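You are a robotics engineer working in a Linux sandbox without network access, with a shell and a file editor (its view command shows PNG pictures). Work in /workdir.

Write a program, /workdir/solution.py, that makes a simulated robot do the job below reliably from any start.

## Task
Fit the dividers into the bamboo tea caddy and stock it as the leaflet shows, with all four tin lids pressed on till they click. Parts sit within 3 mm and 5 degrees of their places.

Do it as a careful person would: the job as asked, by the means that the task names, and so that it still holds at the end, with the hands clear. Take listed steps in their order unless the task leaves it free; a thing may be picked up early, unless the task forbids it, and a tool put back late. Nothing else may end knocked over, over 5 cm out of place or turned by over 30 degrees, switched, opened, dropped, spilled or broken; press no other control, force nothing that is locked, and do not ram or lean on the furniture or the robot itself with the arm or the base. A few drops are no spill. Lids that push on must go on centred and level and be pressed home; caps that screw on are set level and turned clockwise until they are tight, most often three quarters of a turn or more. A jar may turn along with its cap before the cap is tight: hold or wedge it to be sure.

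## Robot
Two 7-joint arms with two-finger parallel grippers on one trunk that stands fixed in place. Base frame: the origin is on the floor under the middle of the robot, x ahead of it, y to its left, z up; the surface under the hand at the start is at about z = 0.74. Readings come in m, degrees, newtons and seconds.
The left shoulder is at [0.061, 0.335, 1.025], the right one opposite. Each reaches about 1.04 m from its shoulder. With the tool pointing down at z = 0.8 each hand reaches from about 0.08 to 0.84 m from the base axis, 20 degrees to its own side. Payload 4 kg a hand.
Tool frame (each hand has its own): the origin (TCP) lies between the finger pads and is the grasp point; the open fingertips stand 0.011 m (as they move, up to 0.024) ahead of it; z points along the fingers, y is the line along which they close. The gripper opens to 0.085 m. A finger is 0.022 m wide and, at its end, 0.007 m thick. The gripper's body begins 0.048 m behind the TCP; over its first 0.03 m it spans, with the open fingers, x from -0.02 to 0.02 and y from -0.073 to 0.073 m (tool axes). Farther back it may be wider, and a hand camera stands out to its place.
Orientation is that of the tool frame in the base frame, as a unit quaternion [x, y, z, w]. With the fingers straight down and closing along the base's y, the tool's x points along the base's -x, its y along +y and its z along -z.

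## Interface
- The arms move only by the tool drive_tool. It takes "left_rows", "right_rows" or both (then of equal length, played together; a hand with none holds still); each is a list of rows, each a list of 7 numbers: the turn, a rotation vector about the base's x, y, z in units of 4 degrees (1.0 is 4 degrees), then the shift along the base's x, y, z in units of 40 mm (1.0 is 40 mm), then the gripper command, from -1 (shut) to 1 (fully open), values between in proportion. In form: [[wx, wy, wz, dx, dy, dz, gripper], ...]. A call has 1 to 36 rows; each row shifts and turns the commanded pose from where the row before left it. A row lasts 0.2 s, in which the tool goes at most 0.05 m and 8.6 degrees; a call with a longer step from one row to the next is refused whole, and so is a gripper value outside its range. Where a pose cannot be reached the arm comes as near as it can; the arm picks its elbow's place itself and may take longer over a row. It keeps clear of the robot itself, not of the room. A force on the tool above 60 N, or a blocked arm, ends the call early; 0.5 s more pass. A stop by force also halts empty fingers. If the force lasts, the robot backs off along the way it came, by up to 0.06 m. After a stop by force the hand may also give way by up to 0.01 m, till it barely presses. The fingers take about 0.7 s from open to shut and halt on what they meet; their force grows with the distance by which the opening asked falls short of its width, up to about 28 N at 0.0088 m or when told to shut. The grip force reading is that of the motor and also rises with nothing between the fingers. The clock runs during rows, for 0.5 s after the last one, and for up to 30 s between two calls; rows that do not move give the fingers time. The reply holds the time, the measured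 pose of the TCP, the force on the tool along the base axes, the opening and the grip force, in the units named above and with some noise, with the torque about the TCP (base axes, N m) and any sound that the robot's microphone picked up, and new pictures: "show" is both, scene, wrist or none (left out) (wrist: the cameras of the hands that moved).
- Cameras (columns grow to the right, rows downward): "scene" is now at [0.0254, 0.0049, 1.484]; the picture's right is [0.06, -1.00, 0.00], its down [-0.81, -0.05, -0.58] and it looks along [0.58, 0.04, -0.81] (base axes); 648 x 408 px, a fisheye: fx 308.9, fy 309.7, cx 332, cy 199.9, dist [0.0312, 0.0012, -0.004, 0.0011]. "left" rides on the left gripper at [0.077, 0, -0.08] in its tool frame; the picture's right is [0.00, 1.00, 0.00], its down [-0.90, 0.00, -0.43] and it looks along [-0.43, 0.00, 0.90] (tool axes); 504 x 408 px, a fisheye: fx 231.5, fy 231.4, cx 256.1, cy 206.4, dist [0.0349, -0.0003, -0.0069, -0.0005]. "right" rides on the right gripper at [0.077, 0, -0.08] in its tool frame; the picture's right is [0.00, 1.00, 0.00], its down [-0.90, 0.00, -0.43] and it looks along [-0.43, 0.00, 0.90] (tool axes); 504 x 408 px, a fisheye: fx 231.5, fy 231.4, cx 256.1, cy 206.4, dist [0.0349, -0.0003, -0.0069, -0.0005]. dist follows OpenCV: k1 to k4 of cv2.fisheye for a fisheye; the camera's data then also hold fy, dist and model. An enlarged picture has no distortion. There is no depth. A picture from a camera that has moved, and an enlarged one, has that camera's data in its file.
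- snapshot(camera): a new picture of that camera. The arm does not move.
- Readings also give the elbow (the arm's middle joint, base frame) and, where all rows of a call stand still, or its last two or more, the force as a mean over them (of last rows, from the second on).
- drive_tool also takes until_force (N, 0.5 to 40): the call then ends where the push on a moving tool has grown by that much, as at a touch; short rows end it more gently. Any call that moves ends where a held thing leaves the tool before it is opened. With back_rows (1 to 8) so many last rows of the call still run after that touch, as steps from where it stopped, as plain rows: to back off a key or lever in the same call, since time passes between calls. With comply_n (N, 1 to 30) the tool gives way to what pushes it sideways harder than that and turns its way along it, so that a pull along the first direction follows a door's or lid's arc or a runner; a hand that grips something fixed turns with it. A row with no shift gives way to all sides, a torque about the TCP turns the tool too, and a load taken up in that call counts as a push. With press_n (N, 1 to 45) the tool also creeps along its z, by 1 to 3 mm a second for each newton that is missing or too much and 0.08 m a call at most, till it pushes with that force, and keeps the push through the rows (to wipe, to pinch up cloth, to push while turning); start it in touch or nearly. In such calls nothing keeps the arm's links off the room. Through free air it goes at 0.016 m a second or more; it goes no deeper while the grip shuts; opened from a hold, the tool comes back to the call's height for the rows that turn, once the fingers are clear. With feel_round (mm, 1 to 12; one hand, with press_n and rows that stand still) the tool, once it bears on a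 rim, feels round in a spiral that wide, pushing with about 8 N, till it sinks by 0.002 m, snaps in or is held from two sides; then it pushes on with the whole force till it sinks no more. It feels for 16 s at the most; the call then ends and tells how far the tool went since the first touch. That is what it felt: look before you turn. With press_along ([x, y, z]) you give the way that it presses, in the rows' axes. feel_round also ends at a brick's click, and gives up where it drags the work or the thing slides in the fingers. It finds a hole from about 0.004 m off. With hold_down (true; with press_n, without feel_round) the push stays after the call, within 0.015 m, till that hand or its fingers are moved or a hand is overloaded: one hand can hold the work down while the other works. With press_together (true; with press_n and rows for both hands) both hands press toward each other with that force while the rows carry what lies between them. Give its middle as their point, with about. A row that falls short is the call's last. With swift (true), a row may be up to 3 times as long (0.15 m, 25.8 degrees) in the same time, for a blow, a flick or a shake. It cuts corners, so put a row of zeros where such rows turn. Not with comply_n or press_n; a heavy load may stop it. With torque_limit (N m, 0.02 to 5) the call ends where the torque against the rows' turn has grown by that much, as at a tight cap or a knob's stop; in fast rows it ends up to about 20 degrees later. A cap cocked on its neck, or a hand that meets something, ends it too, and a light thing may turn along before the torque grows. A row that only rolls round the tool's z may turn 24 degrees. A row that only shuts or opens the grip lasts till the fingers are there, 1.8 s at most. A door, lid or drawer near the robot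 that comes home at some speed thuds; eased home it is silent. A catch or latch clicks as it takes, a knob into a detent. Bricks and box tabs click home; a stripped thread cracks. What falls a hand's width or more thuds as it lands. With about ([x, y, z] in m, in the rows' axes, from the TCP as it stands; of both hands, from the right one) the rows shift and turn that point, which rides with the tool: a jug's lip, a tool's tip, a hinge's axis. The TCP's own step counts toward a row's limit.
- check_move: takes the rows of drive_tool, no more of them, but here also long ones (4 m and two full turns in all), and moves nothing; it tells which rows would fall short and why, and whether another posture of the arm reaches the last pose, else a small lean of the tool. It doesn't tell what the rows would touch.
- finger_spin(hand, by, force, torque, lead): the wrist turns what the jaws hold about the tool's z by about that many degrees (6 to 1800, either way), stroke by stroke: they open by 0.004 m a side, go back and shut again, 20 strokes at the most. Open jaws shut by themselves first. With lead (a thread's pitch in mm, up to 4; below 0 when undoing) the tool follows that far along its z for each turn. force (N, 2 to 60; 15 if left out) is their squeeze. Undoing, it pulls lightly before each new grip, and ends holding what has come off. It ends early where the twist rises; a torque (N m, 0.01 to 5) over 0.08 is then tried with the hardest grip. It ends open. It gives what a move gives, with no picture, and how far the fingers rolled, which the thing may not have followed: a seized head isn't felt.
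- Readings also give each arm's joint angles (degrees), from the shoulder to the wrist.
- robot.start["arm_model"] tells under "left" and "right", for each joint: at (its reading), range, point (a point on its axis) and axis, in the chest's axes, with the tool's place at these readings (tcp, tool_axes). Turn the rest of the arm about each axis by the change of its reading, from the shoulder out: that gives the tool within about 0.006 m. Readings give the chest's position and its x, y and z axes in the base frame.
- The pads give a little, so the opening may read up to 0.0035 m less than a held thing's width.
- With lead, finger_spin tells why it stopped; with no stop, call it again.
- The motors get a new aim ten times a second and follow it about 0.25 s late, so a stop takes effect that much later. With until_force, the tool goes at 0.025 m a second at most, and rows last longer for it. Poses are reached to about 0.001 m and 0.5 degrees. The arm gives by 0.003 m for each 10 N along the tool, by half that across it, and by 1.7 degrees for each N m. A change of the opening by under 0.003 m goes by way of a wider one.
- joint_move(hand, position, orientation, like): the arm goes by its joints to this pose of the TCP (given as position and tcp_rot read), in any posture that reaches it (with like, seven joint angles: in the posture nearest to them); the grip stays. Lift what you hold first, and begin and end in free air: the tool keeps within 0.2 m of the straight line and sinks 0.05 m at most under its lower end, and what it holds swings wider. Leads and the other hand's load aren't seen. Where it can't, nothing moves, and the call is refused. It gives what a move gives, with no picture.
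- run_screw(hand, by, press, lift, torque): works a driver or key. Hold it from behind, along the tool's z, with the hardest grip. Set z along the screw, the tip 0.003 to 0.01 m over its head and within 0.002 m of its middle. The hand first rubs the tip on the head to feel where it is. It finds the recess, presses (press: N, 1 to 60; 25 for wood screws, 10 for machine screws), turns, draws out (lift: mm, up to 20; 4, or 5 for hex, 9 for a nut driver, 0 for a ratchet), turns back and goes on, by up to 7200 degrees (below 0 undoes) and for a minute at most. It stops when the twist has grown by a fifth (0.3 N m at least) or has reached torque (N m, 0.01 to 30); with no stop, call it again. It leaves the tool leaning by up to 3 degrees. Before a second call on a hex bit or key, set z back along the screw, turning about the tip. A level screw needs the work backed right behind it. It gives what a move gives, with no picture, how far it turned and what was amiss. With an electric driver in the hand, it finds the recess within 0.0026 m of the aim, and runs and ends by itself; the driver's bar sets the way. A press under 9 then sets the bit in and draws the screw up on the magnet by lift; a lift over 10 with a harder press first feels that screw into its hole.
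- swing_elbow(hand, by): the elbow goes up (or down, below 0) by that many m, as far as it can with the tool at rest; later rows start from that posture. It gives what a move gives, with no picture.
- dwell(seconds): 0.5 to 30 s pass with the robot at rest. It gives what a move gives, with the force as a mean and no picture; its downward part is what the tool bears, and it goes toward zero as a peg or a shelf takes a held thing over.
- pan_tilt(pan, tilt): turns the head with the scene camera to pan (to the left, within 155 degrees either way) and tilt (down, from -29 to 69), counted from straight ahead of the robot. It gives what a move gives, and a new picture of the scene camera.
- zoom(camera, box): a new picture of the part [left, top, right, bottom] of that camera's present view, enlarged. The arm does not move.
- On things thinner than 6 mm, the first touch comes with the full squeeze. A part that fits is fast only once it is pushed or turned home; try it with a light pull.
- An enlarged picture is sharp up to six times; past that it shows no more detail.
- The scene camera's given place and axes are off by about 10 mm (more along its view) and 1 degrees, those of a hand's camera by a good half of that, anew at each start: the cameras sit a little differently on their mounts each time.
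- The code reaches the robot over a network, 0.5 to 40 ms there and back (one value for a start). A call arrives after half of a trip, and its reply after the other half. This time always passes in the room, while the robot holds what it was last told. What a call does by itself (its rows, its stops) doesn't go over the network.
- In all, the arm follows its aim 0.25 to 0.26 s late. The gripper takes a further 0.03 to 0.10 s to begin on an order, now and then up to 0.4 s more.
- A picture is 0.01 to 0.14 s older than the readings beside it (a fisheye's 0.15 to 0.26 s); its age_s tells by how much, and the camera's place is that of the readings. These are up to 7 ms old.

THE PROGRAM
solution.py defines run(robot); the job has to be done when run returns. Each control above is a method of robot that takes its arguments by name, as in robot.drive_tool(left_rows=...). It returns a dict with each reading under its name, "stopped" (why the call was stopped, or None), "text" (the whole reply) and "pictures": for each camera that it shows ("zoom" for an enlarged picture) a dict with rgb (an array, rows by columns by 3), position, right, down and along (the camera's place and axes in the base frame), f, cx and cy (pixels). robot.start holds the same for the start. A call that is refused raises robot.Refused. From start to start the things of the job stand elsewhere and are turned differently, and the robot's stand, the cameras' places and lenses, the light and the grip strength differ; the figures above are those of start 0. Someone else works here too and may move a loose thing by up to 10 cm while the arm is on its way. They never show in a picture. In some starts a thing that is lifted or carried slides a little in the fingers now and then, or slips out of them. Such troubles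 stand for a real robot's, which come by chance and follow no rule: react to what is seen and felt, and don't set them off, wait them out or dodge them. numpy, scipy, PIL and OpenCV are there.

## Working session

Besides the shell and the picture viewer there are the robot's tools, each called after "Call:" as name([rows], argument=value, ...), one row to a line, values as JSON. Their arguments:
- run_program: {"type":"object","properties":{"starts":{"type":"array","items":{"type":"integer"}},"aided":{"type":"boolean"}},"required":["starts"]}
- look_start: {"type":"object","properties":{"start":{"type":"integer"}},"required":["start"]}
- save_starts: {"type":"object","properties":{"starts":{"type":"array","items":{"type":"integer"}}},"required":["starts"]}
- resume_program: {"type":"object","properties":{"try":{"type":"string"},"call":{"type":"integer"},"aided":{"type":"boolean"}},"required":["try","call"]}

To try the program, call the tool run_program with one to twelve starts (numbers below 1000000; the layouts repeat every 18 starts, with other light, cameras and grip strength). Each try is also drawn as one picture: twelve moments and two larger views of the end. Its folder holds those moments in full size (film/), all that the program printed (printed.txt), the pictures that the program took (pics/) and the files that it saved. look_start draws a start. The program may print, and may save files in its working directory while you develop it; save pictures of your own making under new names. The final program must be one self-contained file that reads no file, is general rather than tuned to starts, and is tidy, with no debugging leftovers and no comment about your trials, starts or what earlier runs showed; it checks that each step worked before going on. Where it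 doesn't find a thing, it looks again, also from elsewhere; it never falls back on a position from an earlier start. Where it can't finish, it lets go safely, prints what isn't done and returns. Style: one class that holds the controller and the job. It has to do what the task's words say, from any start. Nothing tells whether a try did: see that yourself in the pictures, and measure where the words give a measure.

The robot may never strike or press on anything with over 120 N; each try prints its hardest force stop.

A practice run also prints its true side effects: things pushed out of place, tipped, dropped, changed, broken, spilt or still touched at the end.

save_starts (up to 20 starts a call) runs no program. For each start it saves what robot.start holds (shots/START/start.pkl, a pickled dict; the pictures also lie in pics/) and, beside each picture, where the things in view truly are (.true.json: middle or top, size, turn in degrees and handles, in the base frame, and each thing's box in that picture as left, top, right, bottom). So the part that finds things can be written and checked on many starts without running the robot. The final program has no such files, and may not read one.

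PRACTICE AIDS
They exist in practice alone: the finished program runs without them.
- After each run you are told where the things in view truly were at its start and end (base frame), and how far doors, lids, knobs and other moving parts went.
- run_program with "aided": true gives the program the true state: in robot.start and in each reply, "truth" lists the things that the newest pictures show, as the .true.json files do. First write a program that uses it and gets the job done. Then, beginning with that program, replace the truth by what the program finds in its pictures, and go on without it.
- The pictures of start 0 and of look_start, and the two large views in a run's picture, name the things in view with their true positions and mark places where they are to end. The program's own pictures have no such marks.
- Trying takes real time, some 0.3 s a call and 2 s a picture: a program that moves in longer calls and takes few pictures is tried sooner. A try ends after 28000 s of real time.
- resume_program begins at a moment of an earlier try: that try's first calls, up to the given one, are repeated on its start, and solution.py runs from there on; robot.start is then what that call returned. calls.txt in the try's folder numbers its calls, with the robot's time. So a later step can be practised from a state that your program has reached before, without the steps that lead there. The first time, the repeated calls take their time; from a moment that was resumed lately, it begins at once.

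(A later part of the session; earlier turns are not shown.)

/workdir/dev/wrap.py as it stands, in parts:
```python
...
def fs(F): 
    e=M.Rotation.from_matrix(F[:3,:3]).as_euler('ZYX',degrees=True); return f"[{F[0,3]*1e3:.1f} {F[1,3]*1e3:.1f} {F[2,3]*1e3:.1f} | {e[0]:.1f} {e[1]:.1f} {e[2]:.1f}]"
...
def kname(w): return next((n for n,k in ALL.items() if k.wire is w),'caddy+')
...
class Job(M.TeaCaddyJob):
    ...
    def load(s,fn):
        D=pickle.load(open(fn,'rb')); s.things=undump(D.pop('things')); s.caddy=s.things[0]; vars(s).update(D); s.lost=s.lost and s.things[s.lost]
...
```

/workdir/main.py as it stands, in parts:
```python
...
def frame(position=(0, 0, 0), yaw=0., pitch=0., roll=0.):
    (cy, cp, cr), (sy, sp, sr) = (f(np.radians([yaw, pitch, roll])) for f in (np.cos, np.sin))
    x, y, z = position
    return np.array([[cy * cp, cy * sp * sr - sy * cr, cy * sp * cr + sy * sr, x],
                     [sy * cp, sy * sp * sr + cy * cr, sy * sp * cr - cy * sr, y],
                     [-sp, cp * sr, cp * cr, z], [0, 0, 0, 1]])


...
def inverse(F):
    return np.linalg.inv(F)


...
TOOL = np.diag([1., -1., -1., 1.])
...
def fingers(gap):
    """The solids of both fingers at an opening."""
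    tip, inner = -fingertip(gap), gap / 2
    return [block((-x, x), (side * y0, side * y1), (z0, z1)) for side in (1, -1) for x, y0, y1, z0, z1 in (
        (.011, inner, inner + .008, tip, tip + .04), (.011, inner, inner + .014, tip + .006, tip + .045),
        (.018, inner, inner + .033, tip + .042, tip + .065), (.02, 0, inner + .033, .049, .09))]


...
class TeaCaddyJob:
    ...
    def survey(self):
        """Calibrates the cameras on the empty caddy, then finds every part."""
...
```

```bash
cd /workdir; sed -n 1200,1650p main.py
```

```text
        for spot in sorted(grid[room > min(1.5 * size, size + .015) + .006], key=lambda p: np.hypot(p[0] - .5, p[1])):
            if all(np.linalg.norm(spot - other) > .04 for other in spots):
                spots.append(spot)
        return [frame(spot, yaw_of(self.caddy.F)) for spot in spots]

    def plan_aside(self, thing, worth):
        """The cheapest move of a thing to a bare spot; worth tells the cost of what follows, with the thing there."""
        solids, before, best, options = self.solids(thing), (thing.F, thing.kind), NS(cost=np.inf), 0
        plans = self.plans(thing, solids)
        for goal in self.bare_spots(thing.kind.upright) if plans else ():
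            plan = self.cheapest(plans, goal, solids)
            if plan.cost < best.cost:
                thing.F, thing.kind = goal, thing.kind.upright
                plan.cost, plan.aside = plan.cost + worth(), goal
                thing.F, thing.kind = before
                best = min(best, plan, key=lambda p: p.cost)
            options += best.cost < np.inf
            if options >= 6:
                break
        return best

    def ways_out(self, thing, solids):
        return min((p.cost for p in self.picks(thing, solids)), default=np.inf)

    def moves(self, parts, goal):
        """The moves that get one of the parts nearer to a goal, in the order in which they are preferred."""
        movable = [t for t in self.loose() if t.kind.family != 'divider']
        in_place = [(goal, s) for s in parts[0].kind.upright.solids]
        for other in movable:        # a part that this one would shut in is taken out first
            solids = self.solids(other)
            shut_in = other.name != parts[0].name and not any(self.picks(other, solids + in_place))
            if shut_in and any(self.picks(other, solids)):
                yield self.plan_aside(other, lambda: self.ways_out(other, solids + in_place))
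        yield min((self.plan(thing, goal) for thing in parts), key=lambda p: p.cost)
        for thing in parts:          # a part that no grip takes all the way is set down in between
            if thing.kind.family != 'divider':
                yield self.plan_aside(thing, lambda: self.plan(thing, goal).cost)
        for thing in parts:          # a neighbour of the part or of its goal that is in the way is set aside
            near = [t for t in movable if t is not thing and min(apart(t.F, thing.F), apart(t.F, goal)) < .22]
            for other in near:
                if self.plan(thing, goal, other).cost < np.inf:
                    yield self.plan_aside(other, lambda: self.plan(thing, goal).cost)
            for other in near:
                if self.ways_out(thing, self.solids(thing, other)) < self.ways_out(thing, self.solids(thing)):
                    yield self.plan_aside(other, lambda: self.ways_out(thing, self.solids(thing)))

    # ------------------------------------------------------------ handling

    def aim_at(self, plan, view):
        """Measures the thing of a plan anew. Returns its frame, turned to suit the grip, and how well it showed."""
        thing, kind = plan.thing, plan.thing.kind
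        result = fit(kind.wire, thing.F, [view], [2, 2, 1, 0, 0, 1.5 * bool(kind.turn)], self.solids(thing))
        thing.F = result.F
        frames = [thing.F @ frame(yaw=turn) for turn in turns_of(kind)]
        best = min(frames, key=lambda F: abs(station_of(plan.hand, F @ plan.grasp)[3] - plan.pick.station[3]))
        return best, result.quality

    def grip(self, plan):
        """Closes the fingers on the thing of a plan, after a look from afar and one from close by."""
        if plan.first:
            self.grip(plan.first)
            return self.hand_over(plan)
        thing, hand, kind = plan.thing, plan.hand, plan.thing.kind
        self.gap[hand] = kind.width + plan.room
        self.travel(hand, column(hand, plan.pick.station, self.safe_height(hand))[-1])
        view = self.look(hand)
        if thing.place is not None:
            self.follow_caddy(view)
        elif self.follow_moved(view):
            raise RuntimeError('something has been moved')
        elif self.in_its_place(thing, view) is False:
            self.seek(thing)
            raise RuntimeError(f'the {thing.name} was not in its place')
        F, from_far = self.aim_at(plan, view)
        over, before = station_of(hand, F @ frame((kind.depth + .008) * UP) @ plan.grasp), thing.F
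        self.tried.append(plan.pick.station)
        self.move(hand, column(hand, over, self.safe_height(hand))[::-1], .02, rest=3)
        F, from_near = self.aim_at(plan, self.look(hand))
        if from_near < .45 * from_far:
            thing.F = before
            raise RuntimeError(f'the {thing.name} is no longer under the hand')
        thing.grips += 1
        self.close_on(thing, kind, F, hand, plan.grasp)
        if kind is not kind.upright:
            self.held.F = self.held.gripped = self.held.F @ inverse(F) @ thing.F

    def close_on(self, thing, kind, F, hand, grasp):
        """Brings the open fingers down round a thing at F and shuts them."""
        way = [station_of(hand, F @ frame(back * UP) @ grasp) for back in (.8 * kind.depth + .006, 0)]
        if not self.feel(hand, way, 6) and (inverse(F @ grasp) @ self.pose(hand))[2, 3] > .004:
            raise RuntimeError(f'the fingers met something beside the {thing.name}')
        self.set_gap(hand, kind.width - kind.squeeze)
        least, most = max(kind.width - .0045, .002), kind.width + .0005 + kind.depth / 4
        if not least < self.now[hand + '_finger_gap'] < most:
            raise RuntimeError(f'the fingers missed the {thing.name}')
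        hold = inverse(self.pose(hand)) @ F
        hold = frame([hold[0, 3], 0, hold[2, 3]], pitch=np.degrees(np.arcsin(hold[0, 2])))
        thing.kind, thing.place = kind, None
        self.held = NS(thing=thing, hand=hand, F=hold, gripped=hold, least_gap=least, origin=F,
                       skin=apply(hold, np.vstack([skin(s, .01) for s in kind.solids])))

    def lift_off(self):
        """Lifts the held part a little, and gives it up again if the load shows that something else comes along."""
        thing, hand, station = self.held.thing, self.held.hand, self.station(self.held.hand)
        self.move(hand, [station + .015 * LIFT], .008, rest=3)
        if np.linalg.norm(self.now[hand + '_mean force']) > 3:
            self.move(hand, [station], .008)
            self.held, self.lost = None, thing
            raise RuntimeError(f'something is caught with the {thing.name}')
        thing.grips = 0

    def slide(self, thing):
        """Draws a fallen part a little way toward the open table, with the shut fingers pressed on its back."""
        shift, solids = self.way_to_open_table(thing), self.solids(thing)
        back, best = NS(**{**vars(thing.kind), 'width': 0., 'depth': 0., 'turn': 0}), NS(cost=np.inf)
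        for hand in SHOULDER:
            for lean in back.leans:
                touch = self.approach(back, thing.F, hand, grasp_of(back, lean), 0., solids)
                touch.hand, touch.cost = hand, touch.cost + (lean / 20) ** 2
                best = min(best, touch, key=lambda t: t.cost)
        if best.cost < np.inf:
            hand, self.gap[best.hand] = best.hand, 0.
            way = column(hand, best.station + .012 * LIFT, self.safe_height(hand))[::-1]
            self.travel(hand, way[0])
            self.move(hand, way, .02)
            if not self.feel(hand, [best.station - .008 * LIFT], 3, .002):
                way = [self.station(hand), self.station(hand) + np.r_[shift, 0, 0, 0]]
                self.drive(hand, paced(way, .003), press_n=4, press_along=[0, 0, -1])
                self.aim[hand] = self.pose(hand)
                self.move(hand, [self.station(hand) + .01 * LIFT], .005)

    def hand_over(self, plan):
        """Passes the lying part that one hand holds to the other, which checks that it is offered the top end."""
        thing, lying, giver, taker, held = plan.thing, plan.thing.kind, self.held.hand, plan.hand, self.held
        kind = lying.upright
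        self.lift_off()
        for _ in range(3):
            meeting = self.meeting(giver, lying, held.F, plan.grasp)
            if meeting.cost == np.inf:
                break
            self.travel(giver, meeting.station)
            F = self.held_frame() @ lying.rest @ frame(yaw=meeting.turn)
            self.gap[taker] = kind.width + .02
            self.travel(taker, station_of(taker, F @ frame(self.BACK * UP) @ plan.grasp), alone=False)
            F, view = self.offered(kind, F, taker, 4)
            G = F @ frame(yaw=-meeting.turn) @ inverse(lying.rest)
            if agreement(lying.marks, G @ HALF_TURN, [view], []) > agreement(lying.marks, G, [view], []) + .3:
                held.F = held.gripped = held.F @ HALF_TURN
                continue
            try:
                self.move(taker, [station_of(taker, F @ frame((kind.depth + .008) * UP) @ plan.grasp)], .02, rest=3)
                self.close_on(thing, kind, self.offered(kind, F, taker, 2)[0], taker, plan.grasp)
            except RuntimeError:
                self.back_off(taker, kind)
                raise
            self.held.origin = None
            return self.back_off(giver, lying)
        raise RuntimeError(f'the {thing.name} could not be handed over')

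    def offered(self, kind, F, hand, spread):
        """Measures where the part is that the other hand offers at about F."""
        view = self.look(hand)
        view.fingers += self.fingers_of(OTHER[hand])
        return fit(kind.wire, F, [view], np.array([1, 1, .7, .3, .3, .3 * bool(kind.turn)]) * spread).F, view

    def back_off(self, hand, kind):
        self.set_gap(hand, kind.width + .015)
        self.move(hand, [station_of(hand, self.aim[hand] @ frame((kind.depth + .04) * UP))], .015)

    def held_frame(self):
        return self.pose(self.held.hand) @ self.held.F

    def station_for(self, F):
        """The station that brings the held part to F."""
        return station_of(self.held.hand, F @ inverse(self.held.F))

    def put(self, base, place):
        """Carries the held part to a place in the frame of its base, or, with no base, to a place on the table."""
        thing, hand = self.held.thing, self.held.hand
        fitting = thing.kind.family if base else None

        def target(height=0.):
            return frame(height * UP) @ (base.F @ place if base else place)

        self.lift_off()
        self.travel(hand, column(hand, self.station_for(target()), self.safe_height(hand))[-1])
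        if base:
            self.watch(OTHER[hand], target())
        self.inspect(base)
        entry = .02 if fitting == 'lid' else self.RISE
        self.move(hand, column(hand, self.station_for(target(entry)), self.safe_height(hand))[::-1], .02, rest=3)
        for _ in range(4):
            self.inspect(base)
            self.move(hand, [self.station_for(target(entry - .004))], .004)
            if fitting == 'divider':
                self.slot_in(hand, target())
            elif self.feel(hand, [self.station_for(target(.01))], 5):
                self.feel(hand, [self.station_for(target(-.008))], 4, .0015)
            left = (self.held_frame() - target())[2, 3]
            if left < (.004 if fitting in ('divider', 'lid') else .012) and (fitting != 'lid' or self.press_on(base)):
                return
            self.move(hand, [self.station(hand) + .01 * LIFT, self.station_for(target(entry))], .01, rest=3)
        raise RuntimeError(f'the {thing.name} does not go in')

    def slot_in(self, hand, target):
        """Dips one end of a divider into its groove, slides it home there, levels it and pushes it down."""
        half, rim = self.held.thing.kind.solids[0].half[0], RIM - FLOOR
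        dip = np.degrees(.011 / 2 / half)

        def at(along, height, pitch):
            return self.station_for(target @ frame([half + along, 0, height], pitch=pitch) @ frame([-half, 0, 0]))

        self.move(hand, [at(-.002, rim + .01, dip)], .003)
        if not self.feel(hand, [at(-.002, rim - .006, dip)], 7, .003):
            return
        self.drive(hand, paced([self.station(hand), at(.001, rim - .006, dip)], .0015))
        if self.feel(hand, [at(.001, rim - .007, 0), at(.001, .005, 0)], 12, .003):
            self.feel(hand, [at(.0005, -.005, 0)], 8, .0015)

    def press_on(self, tin):
        """Presses the held lid home. True if it clicked; the hand then holds the shut tin."""
        held = self.held
        for force in (22, 20):
            self.feel(held.hand, [self.station(held.hand) - .015 * LIFT], force, .0015)
            if any(sound in self.now.get('heard', '') for sound in ('snap', 'click')):
                self.things = [t for t in self.things if t is not held.thing]
                tin.kind, tin.place = KINDS['shut tin'], None
                held.thing, held.origin = tin, tin.F
                held.F = held.gripped = held.F @ frame(-LID_SEAT * UP)
                return True
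        return False

    def settle(self):
        """Sets the held part down anew in its compartment until the readings have it in the middle."""
        thing, hand, lead = self.held.thing, self.held.hand, np.zeros(3)
        goal = self.caddy.F @ thing.goal
        for attempt in range(5):
            F = self.held_frame()
            miss, turn = (F - goal)[:3, 3] * [1, 1, 0], askew(thing.kind, F, goal)
            if np.linalg.norm(miss) < .0007 + .0001 * attempt and abs(turn) < 1.5:
                return
            lead -= .4 * miss * bool(attempt)
            station = self.station_for(frame([*(goal[:3, 3] + lead)[:2], F[2, 3]], yaw_of(F) - turn))
            self.move(hand, [self.station(hand) + .004 * LIFT, station + .004 * LIFT], .003)
            self.feel(hand, [station - .008 * LIFT], 3, .0015)

    def release(self):
        """Lets go of the held part where it stands and takes the hand up."""
        thing, hand, F, self.held = self.held.thing, self.held.hand, self.held_frame(), None
        thing.F = frame(F[:3, 3], yaw_of(F))
        self.set_gap(hand, thing.kind.width + .012)
        self.move(hand, [self.station(hand) + (thing.kind.depth + .005) * LIFT], .012)
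        self.rise(hand, rest=3)

    def leave_in_caddy(self):
        """Centres the held part and lets go of it. Returns how far it then is off its place."""
        thing, hand = self.held.thing, self.held.hand
        if thing.kind.play:
            self.settle()
        self.release()
        view = self.look(hand)
        self.follow_caddy(view)
        return self.misfit(thing, [view])

    def misfit(self, thing, views):
        """Measures how far a part is off its goal, a degree counting as 0.6 mm; infinite if it is not down in it."""
        kind = thing.kind
        result = fit(kind.wire, thing.F, views, [2, 2, 1.5, .5, .5, 2 * bool(kind.turn)], self.solids(thing))
        found = inverse(self.caddy.F) @ result.F
        place = frame([*apply(found, kind.height / 2 * UP)[:2], thing.goal[2, 3]], yaw_of(found))
        off = max(apart(place, thing.goal), abs(askew(kind, place, thing.goal)) * .0006)
        seated = abs((found - place)[2, 3]) < .004 and off < (.0035 if kind.family == 'divider' else .007)
        if result.quality < .2 or not seated:
            thing.F, thing.place = result.F, None
            return np.inf
        thing.F, thing.place = self.caddy.F @ place, place
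        return off * kind.play

    def put_away(self):
        """Sets the held part down where it came from, or else on a bare spot."""
        held = self.held

        def places():
            if held.origin is not None:
                yield held.origin
            yield from self.bare_spots(held.thing.kind)

        for F in places():
            put = self.approach(held.thing.kind, F, held.hand, inverse(held.F), .012, self.solids(held.thing))
            if put.cost < np.inf:
                self.put(None, F @ frame(yaw=put.turn))
                return self.release()
        raise RuntimeError(f'there is no room to set the {held.thing.name} down')

    def free(self, hand):
        """Opens an empty hand that is down among the things a little, and takes it straight up."""
        if hand in self.aim and self.station(hand)[2] < self.safe_height(hand) - .005:
            self.set_gap(hand, np.clip(self.now[hand + '_finger_gap'] + .012, self.gap[hand], self.gap[hand] + .022))
            self.rise(hand, rest=3)

    def recover(self):
        """Clears up after a failed move: a part still held is set down, and one that slipped out is found again."""
        if self.held:
            self.put_away()
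        for hand in SHOULDER:
            self.free(hand)
        if self.lost:
            self.seek(self.lost)
            self.lost = None
        for hand in SHOULDER:
            self.park(hand)

    # ------------------------------------------------------------ the steps

    def persist(self, attempt, tries):
        """Repeats an attempt until it returns True."""
        for tried in range(tries):
            try:
                if tried:
                    self.recover()
                if attempt():
                    return
            except (RuntimeError, self.robot.Refused) as trouble:
                print(f'Trying again: {trouble}.')
        raise LookupError(f'{tries} tries failed')

    def unblock(self, thing):
        """Allows bolder grips on a part that cannot be gripped, and slides it clear if it is lying."""
        self.daring = min(self.daring + 1, 3)
        self.lost, thing.grips = thing, 0
        if thing.kind.turn == 360:
            self.slide(thing)
        raise RuntimeError(f'the {thing.name} could not be gripped')

    def stock(self, parts, base, place):
        """Brings one of the parts to a place in the frame of its base."""
        def attempt():
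            if base.kind is KINDS['shut tin']:
                return True
            plan = next((p for p in self.moves(parts, base.F @ place) if p.cost < np.inf), None)
            if plan is None or plan.thing.grips >= 2:
                self.unblock(plan.thing if plan else parts[0])
            self.grip(plan)
            if plan.aside is not None:
                self.put(None, plan.aside @ frame(yaw=plan.put.turn))
                return self.release()
            plan.thing.goal = place
            self.tried.append(plan.put.station)
            self.put(base, place @ frame(yaw=plan.put.turn))
            parts[:] = [plan.thing]
            return self.leave_in_caddy() < np.inf

        self.tried, self.daring = [], 0
        self.persist(attempt, 16)

    def review(self):
        """Looks at the stocked caddy from all round and corrects what is off its place. True if nothing was."""
        caddy = self.caddy
        for hand in SHOULDER:
            self.park(hand)
        views = self.views_round(caddy.F)
        self.follow_caddy(*views[::-1])
        self.move_caddy(fit(caddy.kind.wire, caddy.F, views, [1.5, 1.5, .7, .1, .1, .5], self.solids(caddy)).F)
        misfits = [(t, self.misfit(t, views)) for t in self.things if t.goal is not None and t.kind.family != 'divider']
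        for thing, off in misfits:
            if off == np.inf:
                self.stock([thing], caddy, thing.goal)
            elif off > self.ALLOWED:
                plan = self.plan(thing, thing.F)
                if plan.cost < np.inf:
                    self.grip(plan)
                    self.leave_in_caddy()
        return all(off <= self.ALLOWED for _, off in misfits)

    def stand_clear(self):
        """Sets down what a hand still holds, if need be right under it, and parks both arms."""
        troubles = suppress(RuntimeError, self.robot.Refused)
        with troubles:
            if self.held:
                self.put_away()
        with troubles:
            if self.held:
                hand, height = self.held.hand, self.held_frame()[2, 3] - self.table
                self.feel(hand, [self.station(hand) - (height + .005) * LIFT], 5)
                self.release()
        for hand in SHOULDER:
            with troubles:
                self.free(hand)
                self.park(hand)

    def run(self):
        """Does the leaflet's steps in their order and checks the result."""
        to_do = [name for name, _, _ in STEPS] + ['the last check']
        try:
            self.persist(self.survey, 3)
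            for name, base, place in STEPS:
                parts = [t for t in self.loose() if t.name == name]
                self.stock(parts, next(t for t in self.things if t.name == base), place)
                to_do.pop(0)
            self.persist(self.review, 4)
        except LookupError as trouble:
            print(f'Stopped: {trouble}. Not done:', ', '.join(to_do))
        finally:
            self.stand_clear()


def run(robot):
    TeaCaddyJob(robot).run()
```

```bash
cd /workdir; ls runs/044_start400; ls runs/044_start400/pics | head -150 | tr '\n' ' '; echo; head -c 3000 runs/044_start400/calls.txt; cat dev/wrap.py
```

```text
calls.txt
film
film.png
pics
printed.txt
solution.py
000_left.json 000_left.png 000_right.json 000_right.png 000_scene.json 000_scene.png 007_scene.json 007_scene.png 009_scene.json 009_scene.png 010_scene.json 010_scene.png 012_scene.json 012_scene.png 014_left.json 014_left.png 017_left.json 017_left.png 019_left.json 019_left.png 022_left.json 022_left.png 025_left.json 025_left.png 027_left.json 027_left.png 030_left.json 030_left.png 032_left.json 032_left.png 035_left.json 035_left.png 042_right.json 042_right.png 044_right.json 044_right.png 047_right.json 047_right.png 049_right.json 049_right.png 052_right.json 052_right.png 054_right.json 054_right.png 057_right.json 057_right.png 059_right.json 059_right.png 062_right.json 062_right.png 065_scene.json 065_scene.png 066_scene.json 066_scene.png 068_scene.json 068_scene.png 071_left.json 071_left.png 074_left.json 074_left.png 077_left.json 077_left.png 079_left.json 079_left.png 085_right.json 085_right.png 089_right.json 089_right.png 091_right.json 091_right.png 094_right.json 094_right.png 097_right.json 097_right.png 099_right.json 099_right.png 101_right.json 101_right.png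 103_right.json 103_right.png 106_right.json 106_right.png 110_left.json 110_left.png 112_left.json 112_left.png 114_left.json 114_left.png 119_left.json 119_left.png 123_right.json 123_right.png 125_right.json 125_right.png 127_right.json 127_right.png 134_right.json 134_right.png 138_left.json 138_left.png 140_left.json 140_left.png 142_left.json 142_left.png 144_left.json 144_left.png 147_left.json 147_left.png 154_left.json 154_left.png 157_left.json 157_left.png 160_left.json 160_left.png 162_left.json 162_left.png 167_right.json 167_right.png 170_right.json 170_right.png 173_right.json 173_right.png 175_right.json 175_right.png 178_right.json 178_right.png 180_right.json 180_right.png 182_right.json 182_right.png 184_right.json 184_right.png 186_right.json 186_right.png 190_left.json 190_left.png 192_left.json 192_left.png 194_left.json 194_left.png 200_left.json 200_left.png 204_right.json 204_right.png 206_right.json 206_right.png 208_right.json 208_right.png 214_right.json 214_right.png 
1 8.1 s joint_move
2 9.0 s drive_tool
3 17.0 s joint_move
4 17.9 s drive_tool
5 19.1 s pan_tilt
6 20.1 s dwell
7 20.2 s snapshot
8 22.1 s pan_tilt
9 23.1 s dwell
10 23.1 s snapshot
11 26.9 s drive_tool
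12 27.0 s snapshot
13 31.0 s drive_tool
14 31.0 s snapshot
15 34.6 s drive_tool
16 34.6 s snapshot
17 38.6 s drive_tool
18 38.6 s snapshot
19 44.2 s drive_tool
20 44.3 s snapshot
21 47.6 s drive_tool
22 47.7 s snapshot
23 50.6 s drive_tool
24 50.7 s snapshot
25 53.6 s drive_tool
26 53.7 s snapshot
27 57.0 s drive_tool
28 57.1 s snapshot
29 63.9 s drive_tool
30 66.9 s joint_move
31 67.9 s drive_tool
32 71.2 s drive_tool
33 71.3 s snapshot
34 75.2 s drive_tool
35 75.3 s snapshot
36 78.8 s drive_tool
37 78.9 s snapshot
38 82.9 s drive_tool
39 82.9 s snapshot
40 86.9 s drive_tool
41 86.9 s snapshot
42 90.3 s drive_tool
43 90.3 s snapshot
44 93.3 s drive_tool
45 93.3 s snapshot
46 96.3 s drive_tool
47 96.3 s snapshot
48 99.7 s drive_tool
49 99.8 s snapshot
50 108.3 s drive_tool
51 108.3 s snapshot
52 109.5 s pan_tilt
53 110.6 s dwell
54 110.6 s snapshot
55 143.2 s drive_tool
56 143.2 s snapshot
57 145.8 s drive_tool
58 150.3 s drive_tool
59 150.4 s snapshot
60 153.9 s drive_tool
61 154.0 s snapshot
62 157.9 s drive_tool
63 158.0 s snapshot
64 162.6 s drive_tool
65 166.1 s joint_move
66 167.1 s drive_tool
67 169.6 s drive_tool
68 169.7 s snapshot
69 172.2 s drive_tool
70 176.8 s drive_tool
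71 176.8 s snapshot
72 180.4 s drive_tool
73 180.4 s snapshot
74 184.4 s drive_tool
75 184.4 s snapshot
76 219.4 s drive_tool
77 219.4 s snapshot
78 222.8 s drive_tool
79 222.8 s snapshot
80 225.8 s drive_tool
81 225.8 s snapshot
82 228.8 s drive_tool
83 228.8 s snapshot
84 232.2 s drive_tool
85 232.3 s snapshot
86 268.2 s drive_tool
87 272.6 s drive_tool
88 272.6 s snapshot
89 276.6 s drive_tool
90 276.6 s snapshot
91 280.2 s drive_tool
92 280.2 s snapshot
93 284.2 s drive_tool
94 289.0 s drive_tool
95 293.7 s drive_tool
96 293.8 s snapshot
97 298.5 s drive_tool
98 302.9 s drive_tool
99 302.9 s snapshot
100 306.9 s drive_tool
101 306.9 s snapshot
102 310.5 s drive_tool
103 310.5 s snapshot
104 314.5 s drive_tool
105 319.3 s drive_tool
106 321.8 s joint_move
107 322.7 s drive_tool
108 327.5 s drive_tool
109 327.5 s snapshot
110 362.3 s drive_tool
111 369.6 s drive_tool
112 369.7 s snapshot
113 373.1 s drive_tool
114 373.1 s snapshot
115 376.1 s drive_tool
116 376.1 s snapshot
117 379.1 s drive_tool
118 379.1 s snapshot
119 382.5 s drive_tool
120 382.5 s snapshot
121 417.5 s drive_tool
122 420.0 s drive_tool
123 426.2 s joint_move
124 427.2 s drive_tool
125 429.7 s drive_tool
126 429.8 s snapshot
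127 432.3 s drive_tool
128 436.9 s drive_tool
129 436.9 s snapshot
130 440.5 s drive_tool
131 440.5 s snapshot
132 444.5 s drive_tool
133 444.6 s snapshot
134 449.1 s drive_tool
135 452.7 s joint_move
136 453.6 s drive_tool
137 456.2 s drive_tool
138 456.2 s snapshot
139 458.8 s drive_tool
140 463.4 s drive_tool
141 463.4 s snapshot
142 466.9 s drive_tool
143 467.0 s snapshot
1"""development wrapper: logs what main.py does"""
import sys, time, pickle, traceback, functools, importlib, copy
sys.path.insert(0,'/workdir')
import numpy as np
import main as M
np.set_printoptions(suppress=True,linewidth=200)
M.tilt_of=lambda F:np.degrees(np.arccos(min(F[2,2],1)))
LOG=open('dev.txt','w')
def log(*a): print(*a,file=LOG,flush=True)
M.print=lambda *a:(log('  !!',*a),print(*a))
def fs(F): 
    e=M.Rotation.from_matrix(F[:3,:3]).as_euler('ZYX',degrees=True); return f"[{F[0,3]*1e3:.1f} {F[1,3]*1e3:.1f} {F[2,3]*1e3:.1f} | {e[0]:.1f} {e[1]:.1f} {e[2]:.1f}]"
class Tap:
    def __init__(s,r): s.r=r; s.start=r.start; s.Refused=r.Refused; s.n=0; s.truth=[]; s.keys=set(r.start)
    def __getattr__(s,n):
        def f(**k):
            o=getattr(s.r,n)(**k); s.n+=1
            if o.get('truth'): s.truth=o['truth']
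            extra={a:b for a,b in o.items() if a not in s.keys and a not in('truth','taken') and 'mean force' not in a and 'joints allow' not in a and not a.startswith('stopped')}
            h=[a[:-5] for a in k if a.endswith('_rows')]
            if o.get('stopped') or extra or 'press_n' in k:
                log(f"     #{s.n} t={o.get('time_s')} {n}",{a:b for a,b in k.items() if 'rows' not in a},*[(o[x+'_position'],o[x+'_force'],o[x+'_finger_gap']) for x in h],(o.get('stopped') or '').split('; the commanded')[0].replace('the force on the tool changed by as much as was asked','touch'),extra or '')
            return o
        return f
_fit=M.fit; _search=M.search; QUIET=[0]
ALL={**M.KINDS,**{f'{n}/{i}':f for n,k in M.KINDS.items() for i,f in enumerate(getattr(k,'fallen',[]))}}
def kname(w): return next((n for n,k in ALL.items() if k.wire is w),'caddy+')
def fit(wire,F,views,spread,*a,**k):
    r=_fit(wire,F,views,spread,*a,**k)
    if not QUIET[0]: log(f"      fit {kname(wire)} q={r.quality:.2f} n={r.count} d={fs(M.inverse(F)@r.F)}")
    return r
def search(kind,views,area,*a,**k):
    R=_search(kind,views,area,*a,**k); r=R[0]
    if not QUIET[0] and (area[2]-area[0]>.36 or r.score<.6): log(f"      search {kname(kind.wire)} {r.score:.2f} {fs(r.F)}",[round(float(x.score),2) for x in R[1:]])
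    return R
M.fit=fit; M.search=search
class Job(M.TeaCaddyJob):
    def true(s,t):
        c=[u for u in s.robot.truth if t.name.split()[0] in u['name'] and t.name.split()[-1] in u['name']]
        if not c: return ''
        u=min(c,key=lambda u:np.linalg.norm(u['centre'][:2]-t.F[:2,3]))
        F=M.frame(u['centre'],u['yaw']); mid=M.apply(t.F@getattr(t.kind,'rest',np.eye(4)),[.0285,0,.022] if t.name=='caddy' else [0,0,M.KINDS[t.name].height/2])
        return f"TRUE-err {((mid-u['centre'])*1e3).round(1)} yaw {M.wrap(M.yaw_of(t.F)-u['yaw'],90) if t.kind.turn else 0:.1f} tilt {u['tilt']}"
    def look(s,c):
        v=super().look(c); v.n=s.robot.n
        d={k:x for k,x in vars(v).items()}; d.pop('rgb')
        pickle.dump(dict(view=d,things=dump(s.things),held=s.held and (kname(s.held.thing.kind.wire),s.held_frame()),truth=s.robot.truth,table=s.table,gains=s.gains,pose=None if c=='scene' else s.pose(c)),open(f'view{v.n:04d}.pkl','wb'))
        if s.things[2:]: log(f"    look #{v.n} {c}",'' if c=='scene' else f"land {fs(M.inverse(s.aim[c])@s.pose(c))} j {np.round(s.now[c+'_joint angles']).astype(int)}")
        return v
    def calibrate(s,c,v,fixed=None):
        QUIET[0]=1
        try: F=super().calibrate(c,v,fixed)
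        finally: QUIET[0]=0
        log('calib',c,fs(s.mount[c]),fs(F)); return F
    def survey(s):
        if s.state: return True
        super().survey()
        for t in s.things: log('  ',t.name,fs(t.F),s.true(t))
        return True
    def save(s):
        pickle.dump(dict(things=dump(s.things),mount=s.mount,table=s.table,gap=s.gap,gains=s.gains,aim=s.aim,parked=s.parked,lost=s.lost and [t is s.lost for t in s.things].index(True)),open(f'state{s.robot.n:04d}.pkl','wb'))
    def load(s,fn):
        D=pickle.load(open(fn,'rb')); s.things=undump(D.pop('things')); s.caddy=s.things[0]; vars(s).update(D); s.lost=s.lost and s.things[s.lost]
    def head(s,name): log(f"== {name} #{s.robot.n} t={s.now['time_s']} real {time.time()-s.t0:.0f} cpu {time.process_time()-s.c0:.0f}"); s.save()
    def stock(s,parts,base,place):
        s.head(parts[0].name)
        if s.limit is not None and s.done()>=s.limit: raise LookupError('dev limit')
        super().stock(parts,base,place)
    def done(s): return sum((t.place is not None)+(t.kind is M.KINDS['shut tin']) for t in s.things)
    def review(s):
        s.head('review'); r=super().review(); log('  FINAL',final(s.robot.truth)); return r
    def grip(s,p):
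        if p.first: log(f'  via {p.first.hand} cost {p.cost:.1f} lean {np.degrees(np.arcsin(p.grasp[2,0])):.0f} to {p.put.station.round(3)}'); p.first.put=p.put; return super().grip(p)
        log(f"  pick {p.thing.name} {p.hand} cost {p.cost:.1f} room {p.room} from {p.pick.station.round(3)} ({p.pick.cost:.1f}) to {p.put.station.round(3)} ({p.put.cost:.1f})",'ASIDE' if p.aside is not None else '')
        super().grip(p); log('  picked',s.now[p.hand+'_finger_gap'],s.now[p.hand+'_gripper_force'],s.now[p.hand+'_force'])
    def inspect(s,c):
        super().inspect(c); d=M.inverse(s.held.gripped)@s.held.F
        log('    held',fs(d),s.true(s.held.thing),'caddy',s.true(s.caddy),'SLID' if np.linalg.norm(d[:3,3])>.003 or M.tilt_of(d)>2.5 else '')
    def recover(s):
        t=s.lost
        if t:
            log('  LOST at',fs(t.F)); s.look('scene'); log('  LOST truth',[(u['name'],np.round(u['centre'],3).tolist(),u['yaw'],u['tilt']) for u in s.robot.truth if t.name.split()[0] in u['name'] and t.name.split()[-1] in u['name']])
        super().recover()
    def locate_fallen(s,t,views,*a):
        QUIET[0]=1; c=time.process_time()
        try: r=super().locate_fallen(t,views,*a)
        finally: QUIET[0]=0
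        log(f'  FOUND {r} {kname(t.kind.wire)}',t.F is not None and fs(t.F),s.true(t) if t.F is not None else '',[v.n for v in views],f'cpu {time.process_time()-c:.0f}'); return r
    def meeting(s,*a):
        r=super().meeting(*a)
        if s.held: log('    meeting',r.cost,getattr(r,'turn',0),np.round(getattr(r,'station',0),2))
        return r
    def close_on(s,*a):
        try: super().close_on(*a)
        finally: log('    closed',{h:(s.now[h+'_force'],s.now[h+'_finger_gap'],np.round(s.now[h+'_joint angles']).astype(int).tolist()) for h in M.SHOULDER if h not in s.parked})
    def lift_off(s):
        h=s.held.hand
        try: super().lift_off()
        finally: log('    lifted',{k:v for k,v in s.now.items() if k.startswith(h) and 'force' in k})
    def way_to_open_table(s,t):
        r=super().way_to_open_table(t); log('  SLIDE',fs(t.F),r.round(3)); return r
    def settle(s):
        n=s.robot.n; super().settle(); log('    settle',(s.robot.n-n)//2,((s.held_frame()-s.caddy.F@s.held.thing.goal)[:3,3]*1e3).round(1))
    def misfit(s,t,views):
        r=super().misfit(t,views); log(f'  misfit {t.name} {r*1e3:.1f}',fs(M.inverse(s.caddy.F@t.goal)@t.F),s.true(t)); return r
def dump(T): return [(t.name,t.F,t.place,t.goal,kname(t.kind.wire)) for t in T]
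def undump(T): return [M.NS(name=n,kind=ALL[k],F=F,place=p,goal=g,grips=0) for n,F,p,g,k in T]
def final(T):
    """true errors of tins and packets, in the frame of the dividers"""
    try:
        c=[u for u in T if 'caddy' in u['name']][0]; L=[u for u in T if 'long' in u['name']][0]
        C=M.frame(c['centre'],c['yaw'])@M.frame([-.0285,0,0]); out=[]
        for n,b,p in STEPS0[4:]:
            u=[u for u in T if n.split()[0] in u['name'] and n!='lid']
            if u: out.append(n[:3]+str(((M.apply(M.inverse(C),u[0]['centre'])-p[:3,3])[:2]*1e3).round(1)))
        return ' '.join(out)
    except Exception as e: return repr(e)
STEPS0=list(M.STEPS)
def go(robot,limit=None,state=None,lost=None):
    j=Job(Tap(robot)); j.t0=time.time(); j.c0=time.process_time(); j.limit=limit; j.state=state
    try:
        if state: j.load(state); M.STEPS[:]=M.STEPS[j.done():]
        if lost:
            j.lost=min((t for t in j.loose() if t.name==lost[0]),key=lambda t:np.linalg.norm(t.F[:2,3]-lost[1][:2])); j.lost.F=M.frame(lost[1]); j.parked=set()
            for h in M.SHOULDER: j.aim[h]=j.pose(h); j.gap[h]=max(j.now[h+'_finger_gap'],0)
        if state and j.lost: j.recover()
        j.run()
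    except Exception: log(traceback.format_exc()); print(traceback.format_exc())
    log(f"END t={j.now['time_s']} real {time.time()-j.t0:.0f} cpu {time.process_time()-j.c0:.0f}")
```

```bash
cd /workdir; cat runs/044_start400/pics/014_left.json; echo; cat runs/044_start400/pics/007_scene.json; echo; ls runs/045_start400 runs/045_start400/pics | tr '\n' ' '; cat dev/show.py | head -40
```

```text
{"position": [0.416, 0.4994, 1.1538], "right": [0.0083, -1.0, 0.0039], "down": [-0.9999, -0.0082, 0.0096], "along": [-0.0095, -0.004, -0.9999], "f": 231.5, "cx": 256.1, "cy": 206.4, "fy": 231.4, "dist": [0.0349, -0.0003, -0.0069, -0.0005], "model": "fisheye", "age_s": 0.157}
{"position": [0.033, -0.0001, 1.4935], "right": [-0.0012, -1.0, 0.0], "down": [-0.7424, 0.0009, -0.6699], "along": [0.6699, -0.0008, -0.7424], "f": 308.9, "cx": 332.0, "cy": 199.9, "fy": 309.7, "dist": [0.0312, 0.0012, -0.004, 0.0011], "model": "fisheye", "age_s": 0.257}
runs/045_start400: calls.txt dev.txt film film.png pics printed.txt solution.py state0054.pkl view0007.pkl view0010.pkl view0012.pkl view0014.pkl view0016.pkl view0018.pkl view0020.pkl view0022.pkl view0024.pkl view0026.pkl view0028.pkl view0033.pkl view0035.pkl view0037.pkl view0039.pkl view0041.pkl view0043.pkl view0045.pkl view0047.pkl view0049.pkl view0051.pkl view0054.pkl  runs/045_start400/pics: 000_left.json 000_left.png 000_right.json 000_right.png 000_scene.json 000_scene.png 007_scene.json 007_scene.png 009_scene.json 009_scene.png 010_scene.json 010_scene.png 012_scene.json 012_scene.png 014_left.json 014_left.png 017_left.json 017_left.png 019_left.json 019_left.png 022_left.json 022_left.png 025_left.json 025_left.png 027_left.json 027_left.png 030_left.json 030_left.png 032_left.json 032_left.png 035_left.json 035_left.png 042_right.json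 042_right.png 044_right.json 044_right.png 047_right.json 047_right.png 049_right.json 049_right.png 052_right.json 052_right.png 054_right.json 054_right.png 057_right.json 057_right.png 059_right.json 059_right.png 062_right.json 062_right.png 065_scene.json 065_scene.png 066_scene.json 066_scene.png 068_scene.json 068_scene.png """show.py RUN call,call,... [scale] [nowire]: draws saved views with the believed wires"""
import sys,pickle; sys.path.insert(0,'/workdir')
from main import *
ALL={**KINDS,**{f'{n}/{i}':f for n,k in KINDS.items() for i,f in enumerate(getattr(k,'fallen',[]))}}
tilt_of=lambda F:np.degrees(np.arccos(min(F[2,2],1)))
def load(run,n):
    D=pickle.load(open(f'/workdir/runs/{run}/view{n:04d}.pkl','rb')); v=NS(**D['view'])
    if 'raw' not in D['view']: v.raw=v.rgb; v.rgb=v.rgb.astype('f4')
    else: develop(v,D['gains'][v.camera] if v.camera in D['gains'] else gains_for([v]))
    D['things']=[NS(name=t[0],kind=ALL.get(t[4] if len(t)>3 else t[0]),F=t[1],place=t[2],goal=t[3] if len(t)>3 else None,grips=0) for t in D['things']]; return v,NS(**D)
def draw(v,wires,k=1.5):
    im=cv2.resize(v.rgb.astype('u1'),None,fx=k,fy=k,interpolation=cv2.INTER_CUBIC)
    for W,F,col in wires:
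        t=trace(v,W,F,np.zeros(6),[],0)
        if t:
            for u in (t.pixels+.5)*k-.5: cv2.circle(im,tuple(np.round(u*4).astype(int)),2,col,-1,cv2.LINE_AA,2)
    return im
def sheet(ims,cols=3,fn='/workdir/tmp/a.png'):
    h=max(i.shape[0] for i in ims); w=max(i.shape[1] for i in ims); cols=min(cols,len(ims))
    ims=[np.pad(i,((0,h-i.shape[0]),(0,w-i.shape[1]),(0,0))) for i in ims]; ims+=[ims[0]*0]*(-len(ims)%cols)
    cv2.imwrite(fn,np.vstack([np.hstack(ims[i:i+cols]) for i in range(0,len(ims),cols)])[...,::-1])
if __name__=='__main__':
    ims=[]
    for n in sys.argv[2].split(','):
        v,D=load(sys.argv[1],int(n))
        W=[(ALL[D.held[0]].wire,D.held[1],(0,255,255))] if D.held else [(t.kind.wire,t.F,(0,255,255)) for t in D.things]
        ims.append(draw(v,[] if len(sys.argv)>4 else W,float(sys.argv[3]) if len(sys.argv)>3 else 1))
    sheet(ims)
```

View /workdir/runs/044_start400/pics/014_left.png

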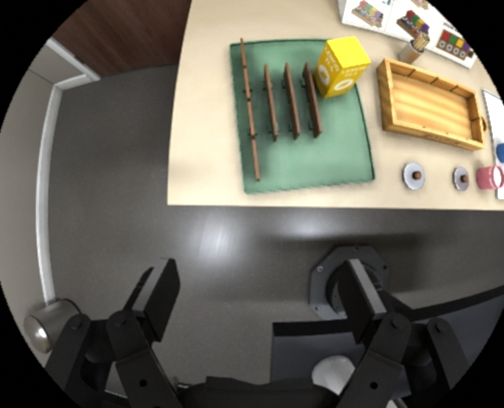

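```bash
cd /workdir/dev; cat > replay.py <<'EOF'
"""replay.py RUN: runs the survey offline on the pictures that a run took"""
import sys,json,glob,os; sys.path.insert(0,'/workdir'); os.chdir('/workdir/tmp')
import numpy as np, cv2
import wrap as W, main as M
from main import *
W.log=lambda *a:print(*a,flush=True)
class Bot:
    Refused=KeyError
    def __init__(s,run):
        s.fs=[f for f in sorted(glob.glob(f'/workdir/runs/{run}/pics/*.json')) if not os.path.basename(f).startswith('000') and 'true' not in f]
        s.start={}; s.truth=[]; s.n=0
    def next(s,c):
        f=s.fs.pop(0); assert c in f,(f,c)
        d=json.load(open(f)); d['rgb']=cv2.imread(f[:-5]+'.png')[...,::-1].copy(); s.last=d; s.file=f; return {'pictures':{c:d}}
    def pan_tilt(s,**k): s.next('scene')
    def dwell(s,**k): pass
    def snapshot(s,camera): return s.next(camera)
class Job(M.TeaCaddyJob):
    def park(s,h): pass
    def travel(s,*a,**k): pass
    def fingers_of(s,h):
        d=s.robot.last; C=frame(d['position']); C[:3,:3]=np.c_[d['right'],d['down'],d['along']]
        T=frame([.077,0,-.08]); T[:3,:3]=np.c_[[0,1,0],[-.902,0,-.43],[-.43,0,.902]]
        return [(C@inverse(T)@TOOL,x) for x in fingers(.085)]
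    def locate(s,t,views,area):
        s.views=views; r=super().locate(t,views,area); print('  =>',t.name,r,t.F is not None and W.fs(t.F)); return r
    def locate_fallen(s,t,views,*a):
        W.QUIET[0]=1; r=super().locate_fallen(t,views,*a); W.QUIET[0]=0; print('  FALLEN',r,W.kname(t.kind.wire),t.F is not None and W.fs(t.F),s.robot.file); return r
    def calibrate(s,c,v,fixed=None):
        W.QUIET[0]=1; F=super().calibrate(c,v,fixed); W.QUIET[0]=0; print('calib',c,W.fs(s.mount[c]),W.fs(F)); return F
if __name__=='__main__':
    j=Job(Bot(sys.argv[1])); j.survey()
EOF
timeout 500 python replay.py 044_start400 2>&1 | tail -70
```

```text
Traceback (most recent call last):
  File "/workdir/dev/replay.py", line 32, in <module>
    j=Job(Bot(sys.argv[1])); j.survey()
                             ~~~~~~~~^^
  File "/workdir/main.py", line 921, in survey
    self.caddy = self.scan('caddy', self.TABLE_AREA, .62, cell=.004)
                 ~~~~~~~~~^^^^^^^^^^^^^^^^^^^^^^^^^^^^^^^^^^^^^^^^^^
  File "/workdir/main.py", line 909, in scan
    found, = search(KINDS[name], [self.look('scene')], area, self.table, **options)
             ~~~~~~^^^^^^^^^^^^^^^^^^^^^^^^^^^^^^^^^^^^^^^^^^^^^^^^^^^^^^^^^^^^^^^^
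  File "/workdir/dev/wrap.py", line 34, in search
    if not QUIET[0] and (area[2]-area[0]>.36 or r.score<.6): log(f"      search {kname(kind.wire)} {r.score:.2f} {fs(r.F)}",[round(float(x.score),2) for x in R[1:]])
                                                             ~~~^^^^^^^^^^^^^^^^^^^^^^^^^^^^^^^^^^^^^^^^^^^^^^^^^^^^^^^^^^^^^^^^^^^^^^^^^^^^^^^^^^^^^^^^^^^^^^^^^^^^^
  File "/workdir/dev/replay.py", line 6, in <lambda>
    W.log=lambda *a:print(*a,flush=True)
                    ~~~~~^^^^^^^^^^^^^^^
TypeError: <lambda>() got an unexpected keyword argument 'flush'
```

```bash
cd /workdir/dev; sed -i 's/^from main import \*$/from main import *\nfrom builtins import print/' replay.py; timeout 560 python replay.py 044_start400 2>&1 | tail -70
```

```text
      search caddy 0.84 [656.0 92.0 740.0 | 90.4 0.0 0.0] []
      search leaflet 0.85 [862.0 98.0 740.0 | 0.0 0.0 0.0] []
calib left [-0.2 -2.5 0.6 | -2.1 -0.3 0.6] [647.7 101.5 738.8 | -90.5 0.0 0.0]
calib right [3.9 1.8 0.9 | 0.1 0.6 0.2] [648.5 102.1 739.9 | -92.2 0.0 0.0]
calib scene [6.0 2.3 13.8 | 0.7 -0.8 -0.5] [648.5 102.1 739.9 | -92.2 0.0 0.0]
      search leaflet 0.83 [838.0 104.0 739.9 | -2.0 0.0 0.0] []
      fit leaflet q=0.48 n=1631 d=[0.0 0.5 0.0 | -0.8 0.0 0.0]
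      search red packet 0.85 [938.0 -292.0 741.9 | 68.4 0.0 0.0] [0.51, 0.51, 0.51, 0.51]
      fit red packet q=0.63 n=554 d=[-0.0 -2.2 -1.6 | 1.9 0.0 0.0]
  => red packet True [940.0 -292.8 740.3 | 70.3 0.0 0.0]
      search green packet 0.87 [604.0 -444.0 741.9 | 0.0 0.0 0.0] [0.52, 0.51, 0.51, 0.51]
      fit green packet q=0.60 n=742 d=[-0.3 -0.5 -1.9 | 1.8 0.0 0.0]
  => green packet True [603.7 -444.5 740.1 | 1.8 0.0 0.0]
      search yellow packet 0.67 [662.0 362.0 741.9 | 18.2 0.0 0.0] [0.51, 0.51, 0.51, 0.51]
      fit yellow packet q=0.41 n=1304 d=[-4.7 -0.2 1.0 | 5.8 0.0 0.0]
  => yellow packet True [657.6 360.3 742.9 | 24.0 0.0 0.0]
      search purple packet 0.87 [788.0 -490.0 741.9 | 59.3 0.0 0.0] [0.51, 0.51, 0.51, 0.51]
      fit purple packet q=0.69 n=490 d=[0.7 -1.0 -1.6 | -1.8 0.0 0.0]
  => purple packet True [789.2 -489.9 740.3 | 57.5 0.0 0.0]
      search black tin 0.76 [578.0 -348.0 741.9 | 0.0 0.0 0.0] [0.5, 0.5, 0.5, 0.5]
      fit black tin q=0.36 n=1122 d=[1.0 -0.5 1.5 | 0.0 0.0 0.0]
  => black tin True [579.0 -348.5 743.5 | 0.0 0.0 0.0]
      search blue tin 0.84 [580.0 -182.0 741.9 | 0.0 0.0 0.0] [0.5, 0.5, 0.5, 0.5]
      fit blue tin q=0.40 n=1712 d=[1.0 -0.1 1.7 | 0.0 0.0 0.0]
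  => blue tin True [581.0 -182.1 743.6 | 0.0 0.0 0.0]
      search orange tin 0.81 [632.0 -274.0 741.9 | 0.0 0.0 0.0] [0.5, 0.5, 0.5, 0.5]
      fit orange tin q=0.41 n=1316 d=[-0.1 0.6 3.1 | 0.0 0.0 0.0]
  => orange tin True [631.9 -273.4 745.1 | 0.0 0.0 0.0]
      search pink tin 0.77 [500.0 -68.0 741.9 | 0.0 0.0 0.0] [0.5, 0.5, 0.5, 0.5]
      fit pink tin q=0.40 n=2107 d=[-0.4 -1.6 -2.5 | 0.0 0.0 0.0]
  => pink tin True [499.6 -69.6 739.4 | 0.0 0.0 0.0]
      search lid 0.88 [502.0 -464.0 741.9 | 0.0 0.0 0.0] [0.72, 0.71, 0.69, 0.54]
      fit lid q=0.64 n=254 d=[-0.5 1.1 0.2 | 0.0 0.0 0.0]
      fit lid q=0.47 n=1021 d=[-2.2 -0.5 -0.9 | 0.0 0.0 0.0]
      fit lid q=0.55 n=640 d=[-0.3 -0.4 3.0 | 0.0 0.0 0.0]
      fit lid q=0.42 n=981 d=[-0.6 1.3 -1.9 | 0.0 0.0 0.0]
  => lid True [501.5 -462.9 742.1 | 0.0 0.0 0.0]
      search lid 0.72 [494.0 26.0 741.9 | 0.0 0.0 0.0] [0.71, 0.69, 0.54, 0.53]
      fit lid q=0.47 n=1021 d=[-2.2 -0.5 -0.9 | 0.0 0.0 0.0]
      fit lid q=0.55 n=640 d=[-0.3 -0.4 3.0 | 0.0 0.0 0.0]
      fit lid q=0.42 n=981 d=[-0.6 1.3 -1.9 | 0.0 0.0 0.0]
  => lid True [485.7 -216.4 744.9 | 0.0 0.0 0.0]
      search lid 0.72 [494.0 26.0 741.9 | 0.0 0.0 0.0] [0.69, 0.54, 0.53, 0.52]
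      fit lid q=0.47 n=1021 d=[-2.2 -0.5 -0.9 | 0.0 0.0 0.0]
      fit lid q=0.42 n=981 d=[-0.6 1.3 -1.9 | 0.0 0.0 0.0]
  => lid True [491.8 25.5 741.0 | 0.0 0.0 0.0]
      search lid 0.69 [488.0 178.0 741.9 | 0.0 0.0 0.0] [0.54, 0.53, 0.52, 0.52]
      fit lid q=0.42 n=981 d=[-0.6 1.3 -1.9 | 0.0 0.0 0.0]
  => lid True [487.4 179.3 740.1 | 0.0 0.0 0.0]
      search stirrer pot 0.67 [776.0 156.0 741.9 | 0.0 0.0 0.0] [0.58, 0.54, 0.51, 0.51]
      fit stirrer pot q=0.44 n=2174 d=[1.1 -0.1 -0.6 | 0.0 0.0 0.0]
  => stirrer pot True [777.1 155.9 741.3 | 0.0 0.0 0.0]
      search long divider 0.71 [599.0 517.0 741.9 | 6.7 0.0 0.0] [0.67, 0.67, 0.66, 0.64]
  => long divider False False
  FALLEN True long divider/0 [951.8 -570.3 740.6 | 0.2 -0.2 0.2] /workdir/runs/044_start400/pics/094_right.json
  FALLEN False long divider/0 [951.8 -570.3 740.6 | 0.2 -0.2 0.2] /workdir/runs/044_start400/pics/106_right.json
  FALLEN True long divider/0 [584.7 130.9 768.1 | 87.5 -1.1 -6.2] /workdir/runs/044_start400/pics/134_right.json
  FALLEN False long divider/0 [584.7 130.9 768.1 | 87.5 -1.1 -6.2] /workdir/runs/044_start400/pics/147_left.json
Traceback (most recent call last):
  File "/workdir/dev/replay.py", line 33, in <module>
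    j=Job(Bot(sys.argv[1])); j.survey()
                             ~~~~~~~~^^
  File "/workdir/main.py", line 939, in survey
    self.seek(thing)
    ~~~~~~~~~^^^^^^^
  File "/workdir/main.py", line 990, in seek
    raise LookupError(f'the {thing.name} is nowhere to be seen')
LookupError: the long divider is nowhere to be seen
```

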